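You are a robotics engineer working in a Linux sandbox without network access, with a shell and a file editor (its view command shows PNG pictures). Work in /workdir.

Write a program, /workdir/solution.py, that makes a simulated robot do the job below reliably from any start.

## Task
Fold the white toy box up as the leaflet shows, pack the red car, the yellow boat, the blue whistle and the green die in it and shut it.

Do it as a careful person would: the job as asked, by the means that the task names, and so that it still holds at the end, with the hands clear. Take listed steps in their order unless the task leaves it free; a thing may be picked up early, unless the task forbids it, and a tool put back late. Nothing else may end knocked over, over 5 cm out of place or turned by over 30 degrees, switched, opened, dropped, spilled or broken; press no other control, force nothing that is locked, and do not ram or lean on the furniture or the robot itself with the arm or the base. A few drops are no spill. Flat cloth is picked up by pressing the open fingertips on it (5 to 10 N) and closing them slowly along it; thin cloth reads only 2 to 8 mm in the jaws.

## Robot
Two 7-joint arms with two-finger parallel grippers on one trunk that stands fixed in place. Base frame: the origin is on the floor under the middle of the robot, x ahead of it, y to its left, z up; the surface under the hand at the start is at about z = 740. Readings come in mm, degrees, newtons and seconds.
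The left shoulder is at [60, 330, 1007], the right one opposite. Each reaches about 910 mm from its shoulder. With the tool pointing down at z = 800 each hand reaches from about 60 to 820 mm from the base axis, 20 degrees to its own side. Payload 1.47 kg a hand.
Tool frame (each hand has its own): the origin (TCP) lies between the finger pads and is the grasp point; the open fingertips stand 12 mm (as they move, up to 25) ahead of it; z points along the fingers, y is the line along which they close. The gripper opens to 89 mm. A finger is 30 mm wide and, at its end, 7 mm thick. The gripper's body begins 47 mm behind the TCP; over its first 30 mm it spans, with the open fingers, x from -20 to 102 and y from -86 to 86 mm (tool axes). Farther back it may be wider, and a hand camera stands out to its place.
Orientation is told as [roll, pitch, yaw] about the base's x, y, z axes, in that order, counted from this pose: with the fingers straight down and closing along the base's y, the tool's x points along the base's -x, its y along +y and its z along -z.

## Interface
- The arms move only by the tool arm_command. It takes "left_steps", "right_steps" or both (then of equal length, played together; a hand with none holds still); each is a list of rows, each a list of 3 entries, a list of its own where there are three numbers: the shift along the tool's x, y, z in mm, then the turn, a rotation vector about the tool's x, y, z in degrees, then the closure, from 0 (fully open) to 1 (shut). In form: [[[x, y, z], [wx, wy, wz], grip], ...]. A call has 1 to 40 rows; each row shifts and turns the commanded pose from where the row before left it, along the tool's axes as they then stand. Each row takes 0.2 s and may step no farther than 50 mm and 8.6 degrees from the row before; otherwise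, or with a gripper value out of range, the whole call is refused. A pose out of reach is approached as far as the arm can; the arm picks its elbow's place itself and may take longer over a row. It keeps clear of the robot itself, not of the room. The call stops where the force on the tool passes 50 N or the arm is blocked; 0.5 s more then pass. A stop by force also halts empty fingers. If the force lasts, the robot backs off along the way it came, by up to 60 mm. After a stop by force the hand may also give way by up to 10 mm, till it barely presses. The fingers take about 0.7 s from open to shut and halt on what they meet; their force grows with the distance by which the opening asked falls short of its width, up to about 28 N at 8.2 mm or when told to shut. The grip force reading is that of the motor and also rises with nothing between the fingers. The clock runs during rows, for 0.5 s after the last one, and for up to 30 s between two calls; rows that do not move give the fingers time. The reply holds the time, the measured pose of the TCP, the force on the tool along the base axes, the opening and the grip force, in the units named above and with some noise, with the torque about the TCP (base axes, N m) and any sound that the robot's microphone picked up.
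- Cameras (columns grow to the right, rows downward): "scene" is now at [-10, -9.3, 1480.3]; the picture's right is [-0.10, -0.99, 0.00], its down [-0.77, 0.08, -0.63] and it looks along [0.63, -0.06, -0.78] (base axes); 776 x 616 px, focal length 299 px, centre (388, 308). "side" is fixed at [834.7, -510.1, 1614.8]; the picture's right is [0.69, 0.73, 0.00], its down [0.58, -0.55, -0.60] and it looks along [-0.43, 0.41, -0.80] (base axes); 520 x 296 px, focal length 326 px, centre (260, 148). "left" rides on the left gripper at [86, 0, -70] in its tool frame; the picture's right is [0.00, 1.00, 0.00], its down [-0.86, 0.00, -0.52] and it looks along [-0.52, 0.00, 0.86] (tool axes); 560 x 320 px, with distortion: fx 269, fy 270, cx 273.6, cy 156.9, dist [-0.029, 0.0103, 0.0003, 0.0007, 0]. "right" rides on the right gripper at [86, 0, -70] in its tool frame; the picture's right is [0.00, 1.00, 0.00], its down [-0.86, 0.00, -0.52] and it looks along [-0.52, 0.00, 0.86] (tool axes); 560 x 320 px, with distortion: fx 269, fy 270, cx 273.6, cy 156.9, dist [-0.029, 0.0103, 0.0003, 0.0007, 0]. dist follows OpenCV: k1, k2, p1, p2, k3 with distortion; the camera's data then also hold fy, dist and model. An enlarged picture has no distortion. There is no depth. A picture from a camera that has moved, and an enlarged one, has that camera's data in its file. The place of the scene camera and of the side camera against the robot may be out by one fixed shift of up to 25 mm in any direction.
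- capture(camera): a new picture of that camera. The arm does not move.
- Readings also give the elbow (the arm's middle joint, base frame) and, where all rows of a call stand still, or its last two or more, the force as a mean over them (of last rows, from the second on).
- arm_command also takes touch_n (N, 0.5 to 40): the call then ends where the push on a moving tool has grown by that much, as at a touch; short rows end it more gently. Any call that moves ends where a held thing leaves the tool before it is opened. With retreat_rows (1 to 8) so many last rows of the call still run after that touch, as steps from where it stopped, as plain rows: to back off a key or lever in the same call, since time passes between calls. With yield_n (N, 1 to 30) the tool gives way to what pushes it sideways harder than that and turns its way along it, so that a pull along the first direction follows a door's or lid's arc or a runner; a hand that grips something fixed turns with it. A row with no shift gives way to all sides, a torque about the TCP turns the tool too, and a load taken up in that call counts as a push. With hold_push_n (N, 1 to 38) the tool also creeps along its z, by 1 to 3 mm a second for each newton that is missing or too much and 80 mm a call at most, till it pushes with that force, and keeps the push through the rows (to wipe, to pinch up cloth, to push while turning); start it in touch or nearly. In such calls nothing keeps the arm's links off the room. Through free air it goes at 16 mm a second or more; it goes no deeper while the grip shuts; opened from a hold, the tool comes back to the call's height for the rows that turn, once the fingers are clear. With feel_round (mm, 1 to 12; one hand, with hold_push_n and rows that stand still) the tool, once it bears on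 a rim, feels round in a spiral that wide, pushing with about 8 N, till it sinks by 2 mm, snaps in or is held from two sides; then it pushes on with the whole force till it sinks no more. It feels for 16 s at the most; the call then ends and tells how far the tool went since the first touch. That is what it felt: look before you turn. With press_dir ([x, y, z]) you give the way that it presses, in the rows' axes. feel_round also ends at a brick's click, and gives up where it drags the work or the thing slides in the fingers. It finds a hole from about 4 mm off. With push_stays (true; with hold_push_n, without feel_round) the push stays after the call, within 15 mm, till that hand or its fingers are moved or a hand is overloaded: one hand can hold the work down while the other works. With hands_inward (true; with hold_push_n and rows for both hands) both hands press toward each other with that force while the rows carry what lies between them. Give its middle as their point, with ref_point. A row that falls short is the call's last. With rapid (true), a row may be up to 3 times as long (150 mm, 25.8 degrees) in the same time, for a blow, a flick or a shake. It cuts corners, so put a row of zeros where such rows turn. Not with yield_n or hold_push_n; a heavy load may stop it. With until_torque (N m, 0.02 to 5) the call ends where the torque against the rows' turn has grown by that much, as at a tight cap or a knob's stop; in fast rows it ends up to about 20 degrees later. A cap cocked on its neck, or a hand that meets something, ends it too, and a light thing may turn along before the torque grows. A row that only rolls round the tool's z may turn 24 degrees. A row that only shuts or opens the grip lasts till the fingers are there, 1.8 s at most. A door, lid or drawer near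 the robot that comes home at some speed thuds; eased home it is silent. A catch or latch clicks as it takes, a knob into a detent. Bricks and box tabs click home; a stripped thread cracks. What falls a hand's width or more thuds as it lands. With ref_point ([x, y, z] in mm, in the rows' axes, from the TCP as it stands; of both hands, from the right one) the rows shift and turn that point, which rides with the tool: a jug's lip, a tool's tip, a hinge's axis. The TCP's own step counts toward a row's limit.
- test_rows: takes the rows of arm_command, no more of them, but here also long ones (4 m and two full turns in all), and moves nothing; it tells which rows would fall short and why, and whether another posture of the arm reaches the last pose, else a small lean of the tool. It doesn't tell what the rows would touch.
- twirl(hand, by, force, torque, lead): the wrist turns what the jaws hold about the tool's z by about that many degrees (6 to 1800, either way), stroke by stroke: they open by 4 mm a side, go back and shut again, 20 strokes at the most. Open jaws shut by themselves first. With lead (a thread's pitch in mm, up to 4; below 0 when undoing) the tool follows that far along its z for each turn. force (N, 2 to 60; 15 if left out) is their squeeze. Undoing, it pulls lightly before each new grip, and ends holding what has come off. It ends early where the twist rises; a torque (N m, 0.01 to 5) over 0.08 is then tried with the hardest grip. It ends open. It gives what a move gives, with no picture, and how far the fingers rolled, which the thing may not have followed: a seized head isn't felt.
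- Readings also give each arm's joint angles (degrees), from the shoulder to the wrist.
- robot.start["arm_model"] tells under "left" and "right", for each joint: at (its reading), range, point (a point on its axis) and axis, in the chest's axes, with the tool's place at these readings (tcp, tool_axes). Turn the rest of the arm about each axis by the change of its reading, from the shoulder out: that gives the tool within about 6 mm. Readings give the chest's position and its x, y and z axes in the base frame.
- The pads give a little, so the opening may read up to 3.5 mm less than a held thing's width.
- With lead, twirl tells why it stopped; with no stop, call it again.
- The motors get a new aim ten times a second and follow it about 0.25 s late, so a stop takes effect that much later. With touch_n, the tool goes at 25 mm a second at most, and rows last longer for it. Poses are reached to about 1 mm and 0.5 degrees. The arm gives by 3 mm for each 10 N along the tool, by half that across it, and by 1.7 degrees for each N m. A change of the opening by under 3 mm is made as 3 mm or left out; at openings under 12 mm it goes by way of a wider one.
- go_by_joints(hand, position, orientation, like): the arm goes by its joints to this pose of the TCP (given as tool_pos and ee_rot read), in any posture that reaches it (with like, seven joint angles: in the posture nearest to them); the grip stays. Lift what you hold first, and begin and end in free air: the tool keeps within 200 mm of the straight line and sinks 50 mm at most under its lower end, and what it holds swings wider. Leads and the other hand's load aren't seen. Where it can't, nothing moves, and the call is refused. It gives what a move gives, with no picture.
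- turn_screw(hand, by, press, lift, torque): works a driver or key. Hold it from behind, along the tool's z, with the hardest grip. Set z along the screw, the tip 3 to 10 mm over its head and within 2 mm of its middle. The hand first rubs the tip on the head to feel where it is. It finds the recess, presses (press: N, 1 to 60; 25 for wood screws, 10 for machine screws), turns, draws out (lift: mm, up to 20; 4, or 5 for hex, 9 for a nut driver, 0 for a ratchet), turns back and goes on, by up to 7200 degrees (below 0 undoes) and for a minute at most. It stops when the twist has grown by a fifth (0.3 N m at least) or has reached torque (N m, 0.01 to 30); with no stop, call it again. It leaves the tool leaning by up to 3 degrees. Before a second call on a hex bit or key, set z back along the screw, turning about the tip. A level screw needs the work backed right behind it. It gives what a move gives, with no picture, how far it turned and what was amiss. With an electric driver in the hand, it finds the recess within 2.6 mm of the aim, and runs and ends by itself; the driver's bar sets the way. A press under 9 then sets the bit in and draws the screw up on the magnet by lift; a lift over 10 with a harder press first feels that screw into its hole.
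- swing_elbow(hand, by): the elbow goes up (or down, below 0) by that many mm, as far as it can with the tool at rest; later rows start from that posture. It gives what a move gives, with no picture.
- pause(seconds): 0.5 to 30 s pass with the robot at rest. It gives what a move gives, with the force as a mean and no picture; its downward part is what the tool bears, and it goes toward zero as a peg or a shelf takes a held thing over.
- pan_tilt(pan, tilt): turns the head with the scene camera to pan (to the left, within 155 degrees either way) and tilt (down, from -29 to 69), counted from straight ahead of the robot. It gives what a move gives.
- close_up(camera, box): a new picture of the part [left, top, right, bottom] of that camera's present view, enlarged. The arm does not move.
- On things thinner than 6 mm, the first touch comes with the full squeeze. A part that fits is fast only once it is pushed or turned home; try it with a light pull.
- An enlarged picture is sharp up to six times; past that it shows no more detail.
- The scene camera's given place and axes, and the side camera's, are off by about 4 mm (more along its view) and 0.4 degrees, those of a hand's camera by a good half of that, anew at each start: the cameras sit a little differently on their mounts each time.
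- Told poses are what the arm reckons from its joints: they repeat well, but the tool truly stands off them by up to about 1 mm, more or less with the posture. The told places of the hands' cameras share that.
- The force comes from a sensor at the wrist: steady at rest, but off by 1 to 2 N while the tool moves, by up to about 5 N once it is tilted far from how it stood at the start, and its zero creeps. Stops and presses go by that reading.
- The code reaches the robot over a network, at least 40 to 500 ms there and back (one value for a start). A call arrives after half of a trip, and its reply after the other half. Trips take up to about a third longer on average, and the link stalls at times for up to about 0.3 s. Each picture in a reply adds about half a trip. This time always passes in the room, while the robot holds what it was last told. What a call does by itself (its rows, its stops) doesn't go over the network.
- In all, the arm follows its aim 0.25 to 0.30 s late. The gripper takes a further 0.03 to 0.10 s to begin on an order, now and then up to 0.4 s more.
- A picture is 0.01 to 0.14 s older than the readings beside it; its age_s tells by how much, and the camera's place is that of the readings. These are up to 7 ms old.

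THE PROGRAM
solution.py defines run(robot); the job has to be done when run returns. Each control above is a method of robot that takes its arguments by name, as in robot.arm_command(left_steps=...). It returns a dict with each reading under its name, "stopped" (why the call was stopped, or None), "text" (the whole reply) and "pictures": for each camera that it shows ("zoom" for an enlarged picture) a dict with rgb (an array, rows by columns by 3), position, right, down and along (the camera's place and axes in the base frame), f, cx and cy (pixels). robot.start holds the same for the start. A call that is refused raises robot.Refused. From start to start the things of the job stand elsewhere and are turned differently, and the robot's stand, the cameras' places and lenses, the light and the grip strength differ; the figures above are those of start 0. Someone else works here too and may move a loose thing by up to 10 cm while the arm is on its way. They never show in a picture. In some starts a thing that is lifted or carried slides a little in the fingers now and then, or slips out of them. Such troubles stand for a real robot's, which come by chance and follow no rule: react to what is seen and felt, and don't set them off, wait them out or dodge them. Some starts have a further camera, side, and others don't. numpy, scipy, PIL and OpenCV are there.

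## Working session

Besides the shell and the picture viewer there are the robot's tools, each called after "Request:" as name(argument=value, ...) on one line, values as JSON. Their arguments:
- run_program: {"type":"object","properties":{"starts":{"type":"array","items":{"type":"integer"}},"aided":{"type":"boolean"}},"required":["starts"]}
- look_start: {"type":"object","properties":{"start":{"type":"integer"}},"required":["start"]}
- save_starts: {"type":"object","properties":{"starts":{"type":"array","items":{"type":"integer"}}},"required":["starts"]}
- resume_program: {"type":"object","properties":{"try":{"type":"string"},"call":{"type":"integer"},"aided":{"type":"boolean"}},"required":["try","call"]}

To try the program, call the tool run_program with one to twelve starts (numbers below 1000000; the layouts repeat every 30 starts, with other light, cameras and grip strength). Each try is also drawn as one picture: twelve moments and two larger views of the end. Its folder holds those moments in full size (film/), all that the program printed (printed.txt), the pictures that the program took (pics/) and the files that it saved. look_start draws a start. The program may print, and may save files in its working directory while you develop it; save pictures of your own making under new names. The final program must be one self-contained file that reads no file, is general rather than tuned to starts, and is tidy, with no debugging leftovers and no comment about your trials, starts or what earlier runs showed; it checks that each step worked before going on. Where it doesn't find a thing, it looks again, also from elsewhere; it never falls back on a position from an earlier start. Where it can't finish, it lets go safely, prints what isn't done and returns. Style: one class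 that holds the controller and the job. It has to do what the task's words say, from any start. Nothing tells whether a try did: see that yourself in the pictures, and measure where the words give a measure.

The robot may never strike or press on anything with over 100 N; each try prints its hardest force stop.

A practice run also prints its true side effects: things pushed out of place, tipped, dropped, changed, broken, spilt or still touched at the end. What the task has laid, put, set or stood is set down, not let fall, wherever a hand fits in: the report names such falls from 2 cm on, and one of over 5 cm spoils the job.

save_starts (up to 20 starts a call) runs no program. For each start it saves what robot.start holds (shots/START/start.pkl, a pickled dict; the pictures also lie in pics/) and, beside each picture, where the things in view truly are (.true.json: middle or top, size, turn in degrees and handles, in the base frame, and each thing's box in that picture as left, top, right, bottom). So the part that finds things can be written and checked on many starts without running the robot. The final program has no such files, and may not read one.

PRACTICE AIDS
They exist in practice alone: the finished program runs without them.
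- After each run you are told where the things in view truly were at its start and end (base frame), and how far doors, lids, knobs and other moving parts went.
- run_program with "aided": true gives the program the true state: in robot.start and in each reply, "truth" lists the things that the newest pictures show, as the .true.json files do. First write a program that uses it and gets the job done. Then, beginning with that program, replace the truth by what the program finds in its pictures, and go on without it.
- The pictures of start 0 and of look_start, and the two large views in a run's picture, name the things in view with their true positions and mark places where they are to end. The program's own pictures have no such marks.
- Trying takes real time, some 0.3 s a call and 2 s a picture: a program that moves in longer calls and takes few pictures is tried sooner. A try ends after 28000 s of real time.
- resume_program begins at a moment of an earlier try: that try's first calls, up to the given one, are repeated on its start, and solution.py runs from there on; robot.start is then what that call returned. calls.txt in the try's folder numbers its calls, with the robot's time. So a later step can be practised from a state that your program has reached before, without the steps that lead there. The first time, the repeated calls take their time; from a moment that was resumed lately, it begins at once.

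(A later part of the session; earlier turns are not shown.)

```bash
cd /workdir && sed -n 860,1162p dev/job.py; cat dev/aid.py
```

```text
    def lift_edge(self, hand, edge, inward, length, frame):
        """Push on the free edge of a lying panel and rise with it, so that it buckles up to about 43 degrees."""
        start = edge - inward * (FINGER + 4) + 3 * UP
        for _ in range(4):
            self.travel(hand, start, frame, 0.0)
            idle = self.force(hand)
            self.press(hand, 3)
            self.push(hand, inward, PRY, [np.zeros(3)] * 9)
            if self.ride_up(hand, inward, length, idle):
                return
            self.settle(hand)
            self.move(hand, (np.r_[start[:2], self.tip(hand)[2] + 4] - inward * 3, frame, 0.0), speed=80)
        raise Trouble("a panel keeps slipping off the finger")

    def ride_up(self, hand, inward, length, idle):
        """Follow the arc of a panel's edge with a steady push. False if the edge slips off."""
        ground = self.tip(hand)[2]
        while True:
            force, height = self.force(hand) - idle, max(self.tip(hand)[2] - ground, 0)
            if height > 0.62 * length:
                return -force @ inward > 1.5
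            if -force @ inward < 2:
                return False
            heights = height + (np.linspace(0, min(9, 0.68 * length - height), 5) if height > 1 else np.array([0, 2.5]))
            runs = np.sqrt(length ** 2 - height ** 2) - np.sqrt(length ** 2 - heights ** 2)
            firmer = np.clip(0.3 * (PRY * (1 - height / length) + force @ inward), -1.5, 1.5) + (0.2 * force[2] * inward[0] if height <= 1 else 0)
            tip, frame, width = self.aimed(hand)
            self.move(hand, *[(tip + (z - height) * UP + (run + firmer) * inward, frame, width)
                              for z, run in zip(heights[1:], runs[1:])], speed=30, loose=40)

    def pry(self, hand, crease, inward, length, camera):
        """Raise a flat panel past upright. Returns the felt crease."""
        frame = tool_frame(camera)
        self.lift_edge(hand, crease - inward * length, inward, length, frame)
        tip = self.tip(hand)
        angle = np.degrees(np.arcsin(min((tip[2] - self.table) / length, 1)))
        hinge = np.r_[(tip + inward * (FINGER + length * cos(angle)))[:2], self.table]
        self.move(hand, *[(hinge - inward * (FINGER + length * cos(t)) + UP * (length * sin(t) - 4), frame, 0.0)
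                          for t in (58, 70, 82, 94, 104)], speed=50, loose=15)
        self.move(hand, (hinge - inward * (0.45 * length + FINGER) + UP * (length - 8), frame, 0.0),
                  (hinge - inward * (length + FINGER) + UP * 0.65 * length, frame, 0.0), speed=100, loose=15)
        self.settle(hand)
        return hinge

    def overfold(self, hand, hinge, inward, length, camera, angle, seconds):
        """Sweep a raised panel over to `angle` and hold it there, so that it stays upright."""
        frame = tool_frame(camera)
        radius = length - 12

        def touching(t, r):
            return hinge - inward * (r * cos(t) + sin(t) + FINGER) + UP * (1 + r * sin(t) - cos(t)), frame, 0.0

        start = (hinge - inward * (length + FINGER) + UP * 0.35 * length, frame, 0.0)
        arc = [(hinge - inward * (FINGER + 7) + UP * (radius - 12), frame, 0.0), touching(115, radius - 7)]
        arc += [touching(t, radius) for t in np.linspace(132, angle, 3)]
        self.move(hand, start, *arc, speed=60, loose=15)
        self.wait(seconds)
        self.move(hand, *arc[-2::-1], start, speed=80)

    def fold_panel(self, hand, name, crease, inward, length, camera, angle, seconds=8):
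        if self.box[name] < 55:
            crease = self.pry(hand, crease, inward, length, camera)
        else:
            self.travel(hand, crease - inward * (length + FINGER) + UP * 0.65 * length, tool_frame(camera), 0.0)
            angle += 5
        self.overfold(hand, crease, inward, length, camera, angle, seconds)
        self.box[name] = 88.0

    def fold_side(self, side):
        name, sign = side + " side", SIDES[side]

        def attempt():
            holder = self.nearest_hand(self.centre) if side == "near" else self.lid_hand
            worker, end = HANDS[holder == "left"], self.outward(holder) @ self.along
            if -8 < self.at(sign * 138.3, -20 * end)[0] - self.edge < 15 and self.box[name] < 55:
                self.hold_down(holder, 0, 50, lean=0, newtons=10)
                self.push(holder, -UP, 10, [np.array([-4.0, 0, 0])] * 9)
                self.pressed[holder] = np.zeros(3)
                return self.set_box({**self.box, "x": self.box["x"] - 26})
            self.hold_down(holder, -sign * 50, 40 * end)
            self.fold_panel(worker, name, self.at(sign * 86, -20 * end), -sign * self.across, 52.3, self.across, 152)

        self.crease(82, attempt, name)

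    def fold_ear(self, hand, side, end, angle):
        """Sweep an ear in about its upright crease and hold it there."""
        frame = tool_frame(self.across)

        def touching(t):
            a, b = 86 - 38 * sin(t) + 16 * cos(t), 69.7 + 38 * cos(t) + 16 * sin(t)
            return self.at(side * a, end * b, 14), frame, 0.0

        self.travel(hand, *touching(-34))
        self.move(hand, *[touching(t) for t in np.linspace(0, angle, 11)], speed=70)
        self.wait(8)
        self.move(hand, *[touching(t) for t in (125, 105, 85, 62)], speed=100)
        self.shift(hand, 60 * UP)

    def fold_ears(self, which, end):
        holder, worker = (self.front_hand, self.lid_hand)[::end]
        ears = {"%s %s ear" % (side, which): sign for side, sign in SIDES.items()}

        def attempt():
            self.hold_down(holder, 0, -end * 45, lean=20, newtons=12)
            for name, sign in ears.items():
                if self.box[name] < 86:
                    self.fold_ear(worker, sign, end, 153 if self.box[name] < 55 else 160)
                    self.box[name] = 90.0

        self.crease(85, attempt, *ears)

    def front_point(self, out, z):
        return self.at(0, -72 - out, z)

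    def raise_front(self):
        """Stand the inner wall up, pinch it and carry it over the front crease, which raises the front wall."""
        hand = self.front_hand
        self.fold_panel(hand, "inner wall", self.front_point(54, 0), self.along, 54, -self.along, 140, 2)
        frame = tool_frame(self.across)
        self.travel(hand, self.front_point(58, 26), frame, 44.0)
        self.move(hand, (self.front_point(55, 26), frame, 0.0), speed=60)
        self.move(hand, *[(self.front_point(55 * cos(t), 23 + 55.5 * sin(t)), frame, 0.0) for t in range(10, 91, 10)], speed=40, loose=15)
        self.wait(5)
        self.move(hand, *[(self.front_point(55 * cos(t), 23 + 55.5 * sin(t)), frame, 0.0) for t in (80, 70, 60)], speed=60, loose=15)
        self.jaws(hand, 40.0)
        self.shift(hand, 45 * UP)

    def roll_over(self):
        hand = self.front_hand

        def straddle(out, z, lean, width):
            frame = tool_frame(self.across, -self.along, lean)
            gap = frame[:, 1] * np.sign(frame[:, 1] @ -self.along)
            return self.front_point(out, z) + gap * width / 2, frame, width

        self.travel(hand, *straddle(75, 72, 0, 40), height=115)
        self.move(hand, *[straddle(*p) for p in [(10, 72, 15, 40), (-15, 68, 25, 40), (-30, 60, 25, 37), (-32, 52, 22, 37)]], speed=40)
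        for p in [(-31.5, 45, 16, 37), (-31, 38, 10, 33.5), (-30, 30, 5, 33.5), (-28, 22, 0, 30), (-24, 17, 0, 26)]:
            self.move(hand, straddle(*p), speed=40, loose=25)
        self.withdraw(self.lid_hand)
        for p in [(-18, 15, 0, 20), (-10, 16, 0, 14)]:
            self.move(hand, straddle(*p), speed=30, loose=25)

    def lock_front(self):
        """With the double wall between the fingers, press on its top with the palm till the tabs click home."""
        hand = self.front_hand
        frame = tool_frame(self.across, -self.across, 45)
        self.move(hand, (self.at(25, -69.5, 32), frame, 14.0), speed=50)
        self.move(hand, (self.at(25, -69.5, 21), frame, 14.0), speed=30, loose=15)
        for width, newtons in [(5, 12), (5, 36), (9, 38), (16, 4), (0, 4), (4, 20), (7, 38), (10, 38)]:
            self.width[hand] = width
            self.push(hand, -UP, newtons, [np.zeros(3)] * 14)
            if self.clicks >= 2:
                break
        self.width[hand] = 22.0
        self.push(hand, -UP, 30, [np.zeros(3)] * 8)
        self.shift(hand, 70 * UP, loose=40)

    def fold_front(self):
        walls = ("front wall", "wall top", "inner wall")
        self.clicks = 0

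        def attempt():
            self.hold_down(self.lid_hand, 0, 48)
            if self.box["front wall"] < 35:
                self.raise_front()
            self.box.update(zip(walls, (52.0, 50.0, 50.0)))
            self.roll_over()
            self.box.update(zip(walls, (89.5, 82.0, 98.0)))
            self.lock_front()

        def done():
            self.locate(*() if self.clicks >= 2 else walls)
            return self.clicks >= 2

        self.achieve("the front wall's tabs have not clicked into their slots", attempt, done)

    def swing_tray(self, *angles):
        """Take the tray by its near wall and turn it about the back crease through these angles."""
        hand = self.lid_hand

        def swung(t, width, back=0.0):
            spin = turn(np.cross(UP, self.along), t)
            frame = spin @ tool_frame(-self.along, -self.along, 25)
            return self.at(-86, 72, 0.8) + spin @ (UP * 27 - self.along * 82) - back * frame[:, 2], frame, width

        now = self.box["floor"]
        self.travel(hand, *swung(now, 30.0, 55))
        self.move(hand, swung(now, 30.0), speed=80)
        self.pinch(hand)
        for angle in angles:
            self.move(hand, *[swung(t, 0.0) for t in np.linspace(now, angle, 10)[1:]], speed=50, loose=15)
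            now = angle
        self.jaws(hand, 24.0)
        self.move(hand, swung(now, 24.0, 60))

    def fold_back(self):
        """Fold the back crease. The tray is the part that rises, so the lid's flaps stay on the table to be pried up."""
        def attempt():
            self.swing_tray(90, 50)
            self.box["floor"] = 48.0

        self.crease(35, attempt, "floor")

    def fold_wing(self, side):
        name, sign = side + " wing", SIDES[side]

        def attempt():
            self.hold_down(self.front_hand, -sign * 45, 168, lean=20)
            self.fold_panel(self.lid_hand, name, self.at(sign * 82.5, 212), -sign * self.across, 45, self.across, 148)

        self.crease(84, attempt, name)

    def fold_flap(self):
        def attempt():
            self.hold_down(self.front_hand, 0, 164, lean=20)
            self.fold_panel(self.lid_hand, "flap", self.at(0, 261.1), -self.along, 44.4, self.along, 150)

        self.crease(84, attempt, "flap")

    def stand_tray(self):
        """Lower the tray onto the table, which raises the lid."""
        def attempt():
            self.swing_tray(0)
            self.box.update({"back wall": self.box["floor"] - 5, "floor": 0.0})

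        def done():
            self.locate("floor", "back wall")
            return self.box["floor"] < 5

        self.achieve("the tray does not stand on the table", attempt, done)

    def pushing_lid(self, t, radius=112.0):
        """Pose of the finger behind the lid when that has swung t degrees from flat; 180 is shut."""
        lean = min(20.0, (180 - t) / 2)
        frame = tool_frame(self.along, self.along, lean)
        out, normal = self.along * cos(t) + UP * sin(t), self.along * sin(t) - UP * cos(t)
        hinge = self.at(0, 72, 0.8) + 52.1 * (out if t < 90 else UP)
        if t < 70:
            corner = hinge + 137 * out + (137 - radius) * frame[:, 2]
        else:
            corner = hinge + radius * out
        return corner + 0.8 * normal + FINGER * frame[:, 0] - 20 * self.across, frame, 0.0

    def shut_lid(self):
        """Swing the lid over while a fingertip on the front wall holds the box and guides the flap in; then press it home."""
        worker, holder = self.lid_hand, self.front_hand
        frame = tool_frame(-self.along, -self.along, 20)
        self.travel(holder, self.at(20, -64, 59) + FINGER * frame[:, 0], frame, 0.0)
        self.pressed[holder] = self.press(holder, 20)
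        tip, frame, width = self.pushing_lid(20)
        self.travel(worker, tip + 25 * self.along, frame, width)
        self.move(worker, *[self.pushing_lid(t) for t in [*range(20, 141, 15), *range(146, 171, 6)]], speed=70)
        self.box.update({"back wall": 88.0, "lid": 88.0})
        self.withdraw(holder)
        self.move(worker, *[self.pushing_lid(t) for t in (174, 177, 180)], speed=30)
        self.shift(worker, 30 * UP)
        self.press_lid()

    def press_lid(self):
        hand = self.lid_hand
        self.travel(hand, self.at(0, -52, 72), tool_frame(self.across), 0.0)
        self.move(hand, (self.at(0, -52, 47), tool_frame(self.across), 0.0), speed=20)
        self.wait(25)
        self.shift(hand, 25 * UP, speed=20)

    def shut(self):
        def attempt():
            self.press_lid() if self.lid_gap() < 15 else self.shut_lid()

        def done():
            self.locate("back wall", "lid")
            return self.lid_gap() < 4

        self.achieve("the lid is not shut", attempt, done)

    def lid_gap(self):
        """How far the lid's front edge stands above the front wall."""
        if self.box["back wall"] < 75:
            return np.inf
        return 52.1 * (sin(self.box["back wall"]) - 1) + 137 * sin(self.box["back wall"] + self.box["lid"])

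    # ------------------------------------------------------------ the job
    def place_blank(self):
        goal = self.work_place()
        self.make_room(goal)
        self.fold_side("near")
        self.make_room(goal)
        self.slide_box(goal)

    def steps(self):
        return [("find the blank and the toys", self.survey),
                ("fold up the near side", self.place_blank),
                ("fold up the far side", lambda: self.fold_side("far")),
                ("fold in the front ears", lambda: self.fold_ears("front", -1)),
                ("fold in the back ears", lambda: self.fold_ears("back", 1)),
                ("fold and lock the front wall", self.fold_front),
                ("fold up the back wall and lid", self.fold_back),
                ("fold the lid's flap", self.fold_flap),
                *[("fold the %s wing" % side, lambda side=side: self.fold_wing(side)) for side in SIDES],
                ("stand the box on its floor", self.stand_tray),
                *[("pack the " + name, lambda name=name: self.pack(name)) for name in TOYS],
                ("shut the lid", self.shut)]


np.set_printoptions(precision=1, suppress=True, linewidth=220)
SHORT={'right side':'Rs','left side':'Ls','front wall':'fw','wall top':'top','inner wall':'in','back wall':'bw','lid':'lid','lid flap':'flap','left lid wing':'Lw','right lid wing':'Rw','left front ear':'Lfe','right front ear':'Rfe','left back ear':'Lbe','right back ear':'Rbe'}
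MINE={'floor':'tilt','front wall':'fw','wall top':'top','inner wall':'in','back wall':'bw','lid':'lid','flap':'flap','near side':'ns','far side':'fs','near front ear':'nfe','far front ear':'ffe','near back ear':'nbe','far back ear':'fbe','near wing':'nw','far wing':'fw_'}
KEEP=('table','mount','gains','toys','box','edge','clicks','aim','width','pressed')
import pickle,base64,zlib,os
class Aid(Job):
    """dev: the job with a log; the truth is only printed, never used"""
    def __init__(s,robot):
        s.T={}; s.n=0; s.shown={}; s.sup=0
        super().__init__(robot); s.note(robot.start)
    def note(s,r):
        for t in r.get('truth') or []: s.T[t['name'].replace('white toy box ','')]=t
    def call(s,control,**a):
        r=super().call(control,**a); s.n+=1; s.note(r)
        extra=[(k[:40],str(r[k])[:120]) for k in r if k not in ('stopped','text','truth','pictures','clock','chest position','chest axes','head pan, tilt') and not k.startswith(('left_','right_')) and 'joints allow' not in k and not k.startswith('stop')]
        hs=[h for h in HANDS if h+'_steps' in a or a.get('hand')==h]
        txt=''
        for h in hs:
            t=s.tip(h)
            if hasattr(s,'centre'): t=np.array([(t-s.centre)@v for v in (s.across,s.along,UP)])
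            txt+=' %s%s w%.1f e%.0f'%(h[0],t,s.state[h+'_gripper_width'],abs(s.state[h+'_elbow'][1]))
        ch={SHORT[k]:t['now'] for k,t in s.T.items() if 'now' in t and abs(t['now']-s.shown.get(k,0))>.9}
        for k,t in s.T.items():
            if 'now' in t and SHORT[k] in ch: s.shown[k]=t['now']
        b=s.T.get('white toy box'); bt=''
        if b and (b['centre'],b['yaw'],b['tilt'])!=s.shown.get('box'): s.shown['box']=(b['centre'],b['yaw'],b['tilt']); bt='box%s %.0f/%.0f'%(np.array(b['centre']).astype(int),b['yaw'],b['tilt'])
        if control not in('capture','close_up') or ch or bt:
            print('%d %.0fs%s%s L%s R%s'%(s.n,s.state['clock'],'' if control=='arm_command' else ' '+control,txt,s.force('left').round().astype(int),s.force('right').round().astype(int)),' '.join('%s=%.0f'%kv for kv in ch.items()),bt,(r.get('stopped') or '')[:70],extra or '')
        return r
    def angles(s):
        print('ANGLES',' '.join('%s=%.1f'%(SHORT[k],s.T[k]['now']) for k in SHORT if k in s.T))
    def support(s,picture,model,panels=PANELS):
        v=super().support(picture,model,panels)
        if panels is PANELS:
            b=s.T.get('white toy box'); err=''
            if b and model['floor']<5: err='err%s'%np.array([model['x']-b['centre'][0],model['y']-b['centre'][1],(model['yaw']-90-b['yaw']+180)%360-180])
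            print('  SEE %d %s %.2f'%(s.n,picture['camera'],v),np.array([model[k] for k in POSE]),err,' '.join('%s=%.0f'%(MINE[k],model[k]) for k in PANELS if abs(model[k])>2))
            im=picture['rgb'].copy(); e=s.edges(picture,model,1.5)
            for q,w in zip(e['pixel'],e['strength']): cv2.circle(im,tuple(((q-.5)*16).astype(int)),24,(0,200,0) if w>.5 else (255,0,0),-1,cv2.LINE_AA,4)
            cv2.imwrite('fit%03d.jpg'%s.n,im[:,:,::-1])
        return v
    def sighting(s,picture,name,near,radius):
        bl=s.toy_blobs(picture,name,near[:2]-radius,near[:2]+radius,1.0); t=s.T.get(name)
        if bl: print('  TOY %d %s %s misfit %s'%(s.n,picture['camera'],name,' '.join('%.2f'%b[0] for b in bl[:2])),bl[0][1][:2],'' if not t else 'err%s'%np.r_[bl[0][1][:2]-t['centre'][:2],(heading(bl[0][2])-t['yaw']+90)%180-90])
        else: print('  TOY none',name)
        return super().sighting(picture,name,near,radius)
    def save(s,i):
        d={k:v for k,v in s.__dict__.items() if k not in('robot','state','T','shown','n') and not k.startswith('rim')}
        d['overview']={k:(v*0 if k in('rgb','white') else v) for k,v in s.overview.items()}
        d['grid']=None; d['room']=s.room.clip(0,250).astype(np.uint8)
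        open('state%02d.txt'%i,'w').write(base64.b64encode(zlib.compress(pickle.dumps(d))).decode())
    def load(s,text):
        s.__dict__.update(pickle.loads(zlib.decompress(base64.b64decode(text)))); s.grid=s.ground((100,-700),(1100,700),4.0); s.room=s.room.astype(np.float32)
    def play(s,first=0,last=99):
        for i,(name,step) in enumerate(s.steps()):
            if first<=i<=last:
                print('STEP %d at call %d: %s'%(i,s.n,name),flush=True); step(); s.save(i+1)
                if i==0:
                    print('  table %.1f edge %.0f mount'%(s.table,s.edge),np.array([s.mount[k] for k in MOUNT]),'goal',s.work_place())
                    cv2.imwrite('room.png',s.room.clip(0,255).astype(np.uint8)[::-1,::-1])
        print('END at call',s.n)


def staged(robot,body):
    """dev: log to a file so that the reply stays short"""
    import contextlib,traceback
    with open('log.txt','w') as f, contextlib.redirect_stdout(f):
        j=Aid(robot)
        try: body(j)
        except Exception:
            print(traceback.format_exc()[-700:])
            try: j.box_picture(j.box)
            except Exception: pass
        j.angles()
    print(''.join(open('log.txt').readlines()[-2:]))
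def run(robot): staged(robot,body)
```

```bash
cd /workdir && ls pics | head -30; ls runs/054_start4 | head -40; tail -45 runs/054_start4/log.txt | cut -c1-170; grep -rl leaflet runs/00*/printed.txt | head
```

```text
calls.txt
film
film.png
log.txt
pics
printed.txt
solution.py
1 394s r[   0.4 -167.4   72.3] w40.0 e319 L[-1  0 34] R[0 0 0] in=32 Lbe=89 Rbe=90 Ls=84 Rs=81 fw=48 Rfe=92 Lfe=89 box[480 -51 741] -1/0  
2 398s r[  0.8 -56.4  47.9] w37.6 e318 L[ 0  0 33] R[-3 -2  5] in=88 top=7 Rs=82 fw=91 Lfe=95   
3 400s r[  1.1 -58.7  41.4] w37.2 e311 L[ 0  0 34] R[-1 -1  2] in=103 top=9 Rs=84 Rfe=91 Lfe=91   
4 401s r[  1.5 -57.   37.2] w33.1 e302 L[-1  1 35] R[0 0 3] in=110 top=11   
5 402s r[  2.1 -57.3  32.9] w33.5 e294 L[-2  0 35] R[-1  0  7] in=114 top=15 Rs=85   
6 403s r[  2.3 -57.1  28.2] w30.4 e285 L[-1  0 34] R[-1 -1 10] in=115 top=21 Ls=85   
7 404s r[  2.  -59.1  20. ] w26.8 e284 L[-1  0 34] R[1 2 3] in=117 top=30 Rs=86 fw=90 Rfe=90 Lfe=90   
8 406s l[ 1.1 50.1  3.6] w0.0 e259 L[1 0 2] R[0 0 1] top=31 Ls=87  stopped in row 2 (right hand): the held thing left the tool; the comma 
9 407s l[-0.5 49.7 14.8] w0.0 e261 L[ 2 -1  0] R[-1  0  1]    
10 410s l[-82.5 349.9 200.6] w0.0 e340 L[0 0 0] R[-1  0  1] in=120 top=29   
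11 411s r[ -0.1 -64.2  14.8] w18.9 e284 L[0 0 0] R[0 0 1] in=128 top=33 Rs=88 box[479 -52 741] -1/0 stopped in row 2 (right hand): the held thing left the tool; the comma
12 412s r[ -0.2 -64.1  14.8] w18.9 e284 L[0 0 0] R[0 0 0] Ls=88 box[478 -52 741] -1/0  
13 414s r[  0.3 -68.8  16.2] w12.7 e286 L[0 0 0] R[0 0 0] in=126 top=42 box[479 -53 741] 0/0  
14 416s r[ 24.8 -69.   32.2] w12.3 e249 L[0 0 0] R[ 0 -1  0] bw=1 box[503 -53 743] 2/2  
15 418s r[ 25.3 -70.   22.2] w12.3 e243 L[0 0 0] R[0 0 1] bw=0 top=45 box[505 -54 741] 1/0 stopped in row 2 (right hand): the held thing left the tool; the comma 
16 419s r[ 25.5 -69.5  22.1] w12.3 e243 L[0 0 0] R[ 0 -2  3]  box[506 -54 741] 1/0  
17 423s r[ 25.6 -69.   18.4] w6.4 e240 L[0 0 0] R[-2 -3 12] in=124 top=55 box[507 -51 741] 0/0  
18 426s r[ 26.  -68.5  14.5] w6.4 e239 L[0 0 0] R[-9 -7 36] bw=-1 in=90 top=90 Ls=89 Rs=89 box[507 -50 742] 0/1  [('heard', 'click, click')]
19 429s r[ 26.2 -66.   13.7] w21.6 e239 L[0 0 0] R[-6 -3 30] bw=0 box[507 -49 741] 0/0  
20 430s r[ 24.6 -70.   70.5] w21.6 e278 L[0 0 0] R[ 0 -1  0]  box[506 -49 741] 0/0  
21 432s r[ -79.7 -252.5  185.9] w21.6 e470 L[0 0 0] R[0 0 0]    
ceback (most recent call last):
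  File "solution.py", line 1233, in staged
    try: body(j)
         ~~~~^^^
  File "solution.py", line 1251, in body
    for h in HANDS: j.withdraw(h)
                    ~~~~~~~~~~^^^
  File "solution.py", line 782, in withdraw
    self.travel(hand, goal, tool_frame([1, 0]), self.width[hand], 130)
    ~~~~~~~~~~~^^^^^^^^^^^^^^^^^^^^^^^^^^^^^^^^^^^^^^^^^^^^^^^^^^^^^^^
  File "solution.py", line 257, in travel
    self.move(hand, *way)
    ~~~~~~~~~^^^^^^^^^^^^
  File "solution.py", line 217, in move
    raise Trouble("the %s hand did not get there: %s" % (hand, stop or "%.0f mm short" % miss))
<run_path>.Trouble: the right hand did not get there: 15 mm short

ANGLES Rs=89.3 Ls=89.3 fw=89.5 top=89.2 in=90.0 bw=-0.0 lid=0.0 flap=0.0 Lw=0.1 Lfe=89.6 Rfe=89.6 Lbe=88.5 Rbe=90.0
```

View /workdir/start0/pics/000_scene.png

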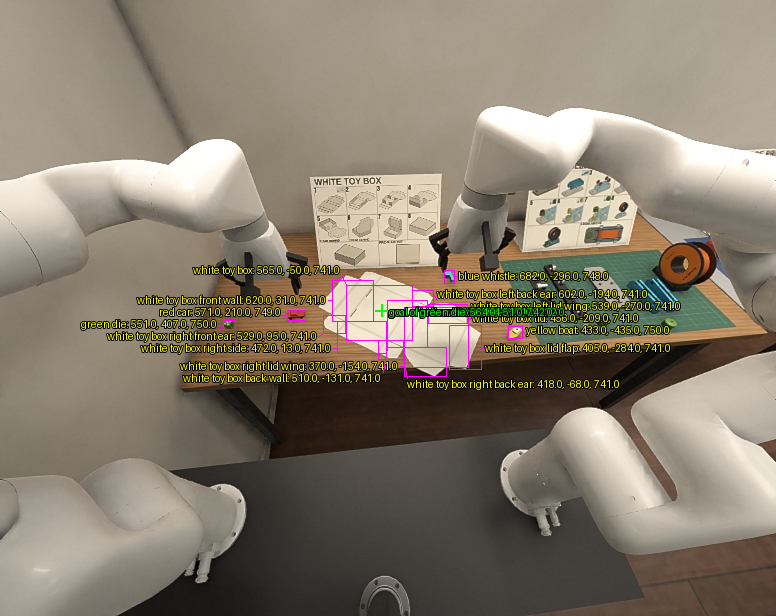

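```bash
cd /workdir && ls runs | head -5; ls runs/00[1-3]*/pics | head -30; ls *.png dev/*.png /tmp/*.png 2>/dev/null | head -20; sed -n 1,123p dev/lib.py
```

```text
002_start0
003_start1
004_start1
005_start1
006_start1
runs/002_start0/pics:
000_left.json
000_left.png
000_right.json
000_right.png
000_scene.json
000_scene.png
000_side.json
000_side.png
001_zoom.json
001_zoom.png
002_zoom.json
002_zoom.png
003_zoom.json
003_zoom.png
004_zoom.json
004_zoom.png
005_zoom.json
005_zoom.png
006_zoom.json
006_zoom.png

runs/003_start1/pics:
000_left.json
000_left.png
000_right.json
000_right.png
000_scene.json
000_scene.png
000_side.json
dev/a.png
dev/all.png
dev/b.png
dev/leaf.png
dev/m.png
dev/m1.png
dev/r.png
import numpy as np, cv2, time
from scipy.spatial.transform import Rotation as Rot
np.set_printoptions(precision=1, suppress=True, linewidth=200)
R0=np.diag([-1.,1.,-1.])
def unit(v):
    v=np.asarray(v,float); return v/np.linalg.norm(v)
def rot(axis,deg): return Rot.from_rotvec(unit(axis)*np.radians(deg)).as_matrix()
def frame(z,y):
    z=unit(z); y=np.asarray(y,float); y=unit(y-z*(y@z)); return np.stack([np.cross(y,z),y,z],1)
def framex(z,x):
    z=unit(z); x=np.asarray(x,float); x=unit(x-z*(x@z)); return np.stack([x,np.cross(z,x),z],1)
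class Dev:
    def __init__(s,robot):
        s.r=robot; s.cams=dict(robot.start.get('pictures',{})); s.last=dict(robot.start); s.T={}; s.fresh={}; s.take(robot.start)
        s.cmd={h:s.pose(h) for h in ('left','right')}
        s.grip={h:float(np.clip(1-s.last[h+'_gripper_width']/89,0,1)) for h in ('left','right')}
        for h in s.grip:
            if s.grip[h]>.95: s.grip[h]=1.
            if s.grip[h]<.02: s.grip[h]=0.
    def take(s,r):
        s.last.update(r)
        for t in r.get('truth',[]) or []: k=t['name'].replace('white toy box ',''); s.T[k]=t; s.fresh[k]=s.last['clock']
        return r
    def pose(s,h):
        return np.array(s.last[h+'_tool_pos'],float), Rot.from_euler('xyz',s.last[h+'_ee_rot'],degrees=True).as_matrix()@R0
    def rows(s,h,way,step=40,turn=8):
        p,R=s.cmd[h]; out=[]; g=s.grip[h]
        for w in way:
            q=p if w[0] is None else np.asarray(w[0],float); Q=R if len(w)<2 or w[1] is None else w[1]
            g1=w[2] if len(w)>2 and w[2] is not None else g
            rv=Rot.from_matrix(R.T@Q).as_rotvec()
            n=max(1,int(np.ceil(max(np.linalg.norm(q-p)/step,np.degrees(np.linalg.norm(rv))/turn)-1e-6)))
            if len(w)>3: n=max(n,w[3])
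            d=(q-p)/n; dR=Rot.from_rotvec(rv/n).as_matrix()
            for i in range(n):
                out.append([(R.T@d).tolist(),np.degrees(rv/n).tolist(),float(g+(g1-g)*(i+1)/n) if len(w)>3 else float(g1)]); R=R@dR
            p=q; g=g1
        return out,(p,R),g
    def move(s,left=None,right=None,step=40,turn=8,quiet=False,**kw):
        a={}; end={}
        for h,w in (('left',left),('right',right)):
            if w is not None:
                a[h],end[h],s.grip[h]=s.rows(h,w,step,turn)
        n=max(len(v) for v in a.values())
        for h in a: a[h]+=[[[0,0,0],[0,0,0],s.grip[h]]]*(n-len(a[h]))
        for i in range(0,n,40):
            r=s.take(s.r.arm_command(**{h+'_steps':a[h][i:i+40] for h in a},**kw))
            if r['stopped']: break
        for h in a:
            s.cmd[h]=s.pose(h) if (r['stopped'] or any(k.startswith(h+' hand out of reach') for k in r) or np.linalg.norm(s.pose(h)[0]-end[h][0])>8 or 'hold_push_n' in kw or 'yield_n' in kw) else end[h]
        if not quiet or r['stopped'] or any('reach' in k or 'leant' in k for k in r):
            extra=[k for k in r if k not in ('stopped','text','truth','pictures','clock','chest position','chest axes','head pan, tilt') and not k.startswith(('left_','right_')) and 'joints allow' not in k and not k.startswith('stop')]
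            print('t=%.1f'%r['clock'],' '.join('%s p%s err%s F%s w%.1f'%(h[0],s.pose(h)[0],s.pose(h)[0]-end[h][0],np.array(r[h+'_force']),r[h+'_gripper_width']) for h in a),' '.join('| %s F%s'%(h[0],np.array(r[h+'_force'])) for h in ('left','right') if h not in a),(r['stopped'] or '')[:90],[(k,r[k]) for k in extra] or '')
        return r
    def go(s,h,*way,**kw): return s.move(**{h:list(way)},**kw)
    def joints(s,h,p,R,**kw):
        e=Rot.from_matrix(R@R0.T).as_euler('xyz',degrees=True)
        r=s.take(s.r.go_by_joints(hand=h,position=list(map(float,p)),orientation=e.tolist(),**kw)); s.cmd[h]=s.pose(h)
        print('joints',h,s.pose(h)[0],np.array(r[h+'_joint angles']),r['stopped'] or '')
        return r
    def posture(s,h,p,R):
        import pickle
        if not hasattr(s,'arm'):
            s.arm={k:Arm(MODEL[k]) for k in MODEL}
        a=s.arm[h]; best=None
        for j7 in (-120,0,120):
          for j5 in (-60,0,60):
            q0=np.array([25,15,0,100,j5,60,j7],float)
            pull=np.array([25,15,0,100,0,60,0.])
            q,e=a.ik(p,R,q0,pull)
            c=e*100+np.sum((np.abs(q-a.rng.mean(1))/(np.diff(a.rng)[:,0]/2))**4)+abs(q[2])/90+(5 if q[5]<5 else 0)
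            if best is None or c<best[0]: best=(c,q,e)
        return best[1]
    def fly(s,h,p,R):
        q=s.posture(h,p,R); print('like',q)
        return s.joints(h,p,R,like=q.tolist())
    def cap(s,cam='scene'): return s.take(s.r.capture(camera=cam))
    def zoom(s,P,size=300,cam='scene'):
        c=s.cams.get(cam)
        if c is None or cam in('left','right'): c=s.cams[cam]=s.cap(cam)['pictures'][cam]
        d=np.asarray(P,float)-c['position']; z=d@np.array(c['along'])
        u=c['cx']+c['f']*(d@np.array(c['right']))/z; v=c['cy']+c['f']*(d@np.array(c['down']))/z
        H,W=c['rgb'].shape[:2]; w=c['f']*size/z/2; hh=w*H/W
        u=np.clip(u,w,W-w); v=np.clip(v,hh,H-hh)
        return s.take(s.r.close_up(camera=cam,box=[int(u-w),int(v-hh),int(u+w),int(v+hh)]))
    def angles(s):
        print('   ',{k:t['now'] for k,t in s.T.items() if 'now' in t and abs(t['now'])>1.5}, s.T['white toy box']['centre'],s.T['white toy box']['yaw'],s.T['white toy box']['tilt'])
    def box(s):
        b=s.T['white toy box']; s.B=rot([0,0,1],b['yaw']); s.c=np.array(b['centre'],float); s.c[2]=740
        L={'back wall':(0,72),'front wall':(0,-72),'left side':(-86,0),'right side':(86,0)}
        A=[(0,0)]+[L[k] for k in L if k in s.T and s.fresh.get(k)==s.fresh['white toy box']]; W=[b['centre'][:2]]+[s.T[k]['pivot'][:2] for k in L if k in s.T and s.fresh.get(k)==s.fresh['white toy box']]
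        A=np.array(A,float); W=np.array(W,float)
        s.c[:2]=(W-A@s.B[:2,:2].T).mean(0)
    def P(s,x,y,z): return s.c+s.B@np.array([x,y,z],float)
    def V(s,x,y,z): return s.B@np.array([x,y,z],float)
class Arm:
    def __init__(s,m,chest=(0,0,1007.)):
        s.at=np.array(m['at']); s.rng=np.array(m['range']); s.pt=np.array(m['point'])+chest
        s.ax=np.array([unit(a) for a in m['axis']]); s.tcp=np.array(m['tcp'])+chest
        u,_,vt=np.linalg.svd(np.array(m['tool_axes']).T); s.R=u@vt
    def fk(s,q):
        R=np.eye(3); t=np.zeros(3); P=[]; A=[]
        M=Rot.from_rotvec(s.ax*np.radians(q-s.at)[:,None]).as_matrix()
        for i in range(7):
            P.append(R@s.pt[i]+t); A.append(R@s.ax[i])
            t=t+R@(s.pt[i]-M[i]@s.pt[i]); R=R@M[i]
        return R@s.tcp+t,R@s.R,np.array(P),np.array(A)
    def ik(s,p,R,q0,pull=None,n=60):
        q=np.array(q0,float)
        for it in range(n):
            c,C,P,A=s.fk(q)
            e=np.r_[p-c,200*Rot.from_matrix(R@C.T).as_rotvec()]
            J=np.vstack([np.cross(A,c-P).T,200*A.T])
            Ji=J.T@np.linalg.inv(J@J.T+100*np.eye(6))
            dq=Ji@e
            if pull is not None and it<n-8:
                dq+=(np.eye(7)-np.linalg.pinv(J)@J)@np.radians(pull-q)*.3
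            elif np.abs(e).max()<.05: break
            dq*=min(1,.3/max(np.abs(dq).max(),1e-9))
            q=np.clip(q+np.degrees(dq),s.rng[:,0]+2,s.rng[:,1]-2)
        return q,np.abs(e).max()
MODEL={'left': {'at': [25.67, -12.48, -18.23, 121.11, -4.2, 70.88, -170.83], 'range': [[-175.0, 175.0], [-116.0, 118.0], [-175.0, 175.0], [-3.0, 181.0], [-175.0, 175.0], [-95.0, 178.0], [-175.0, 175.0]], 'point': [[60.0, 330.0, 0.0], [60.0, 330.0, 0.0], [2.9, 357.4, 286.1], [53.9, 351.1, 296.9], [399.2, 300.9, 257.3], [399.2, 300.9, 257.3], [474.1, 288.9, 160.2]], 'axis': [[0.0, 0.0, -1.0], [0.4332, 0.9013, 0.0], [0.1948, -0.0936, -0.9764], [0.1361, 0.9884, -0.0676], [-0.9323, 0.1509, 0.3287], [0.1603, 0.9871, 0.0015], [0.0011, -0.0017, 1.0]], 'slides': [False, False, False, False, False, False, False], 'tcp': [474.0, 289.1, 10.4], 'tool_axes': [[-1.0, 0.001, 0.0011], [0.001, 1.0, 0.0017], [-0.0011, 0.0017, -1.0]]}, 'right': {'at': [98.88, -41.1, -57.69, 113.19, -33.81, 91.59, -132.11], 'range': [[-175.0, 175.0], [-116.0, 118.0], [-175.0, 175.0], [-3.0, 181.0], [-175.0, 175.0], [-95.0, 178.0], [-175.0, 175.0]], 'point': [[60.0, -330.0, 0.0], [60.0, -330.0, 0.0], [89.7, -520.3, 220.8], [130.3, -492.6, 239.2], [390.8, -268.8, 312.6], [390.8, -268.8, 312.6], [441.7, -212.6, 215.5]], 'axis': [[0.0, 0.0, 1.0], [-0.988, -0.1543, 0.0], [0.1014, -0.6495, 0.7535], [-0.6263, 0.5468, 0.5556], [0.6705, 0.7415, 0.0262], [-0.7417, 0.6707, -0.0008], [-0.0005, -0.0017, -1.0]], 'slides': [False, False, False, False, False, False, False], 'tcp': [441.6, -212.8, 65.7], 'tool_axes': [[-1.0, 0.0003, 0.0005], [0.0003, 1.0, -0.0017], [-0.0005, -0.0017, -1.0]]}}
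Z=np.array([0,0,1.])
```

View /workdir/dev/leaf.png

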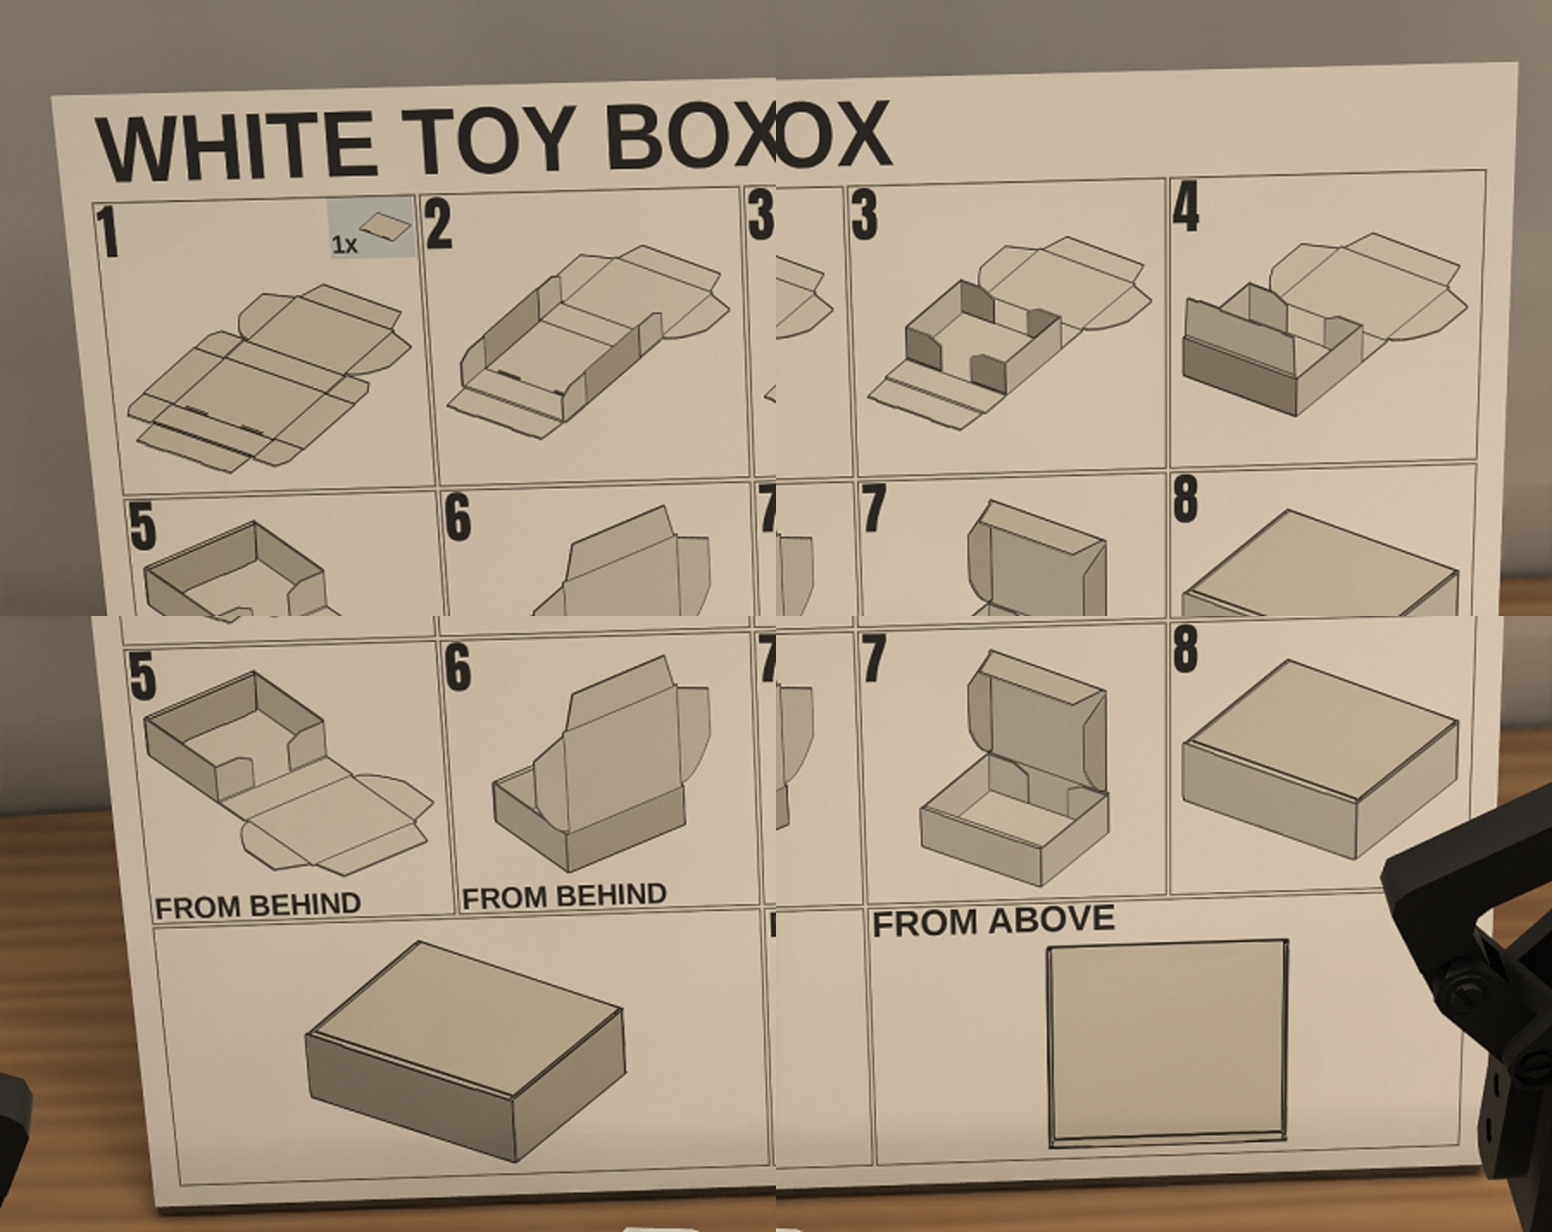

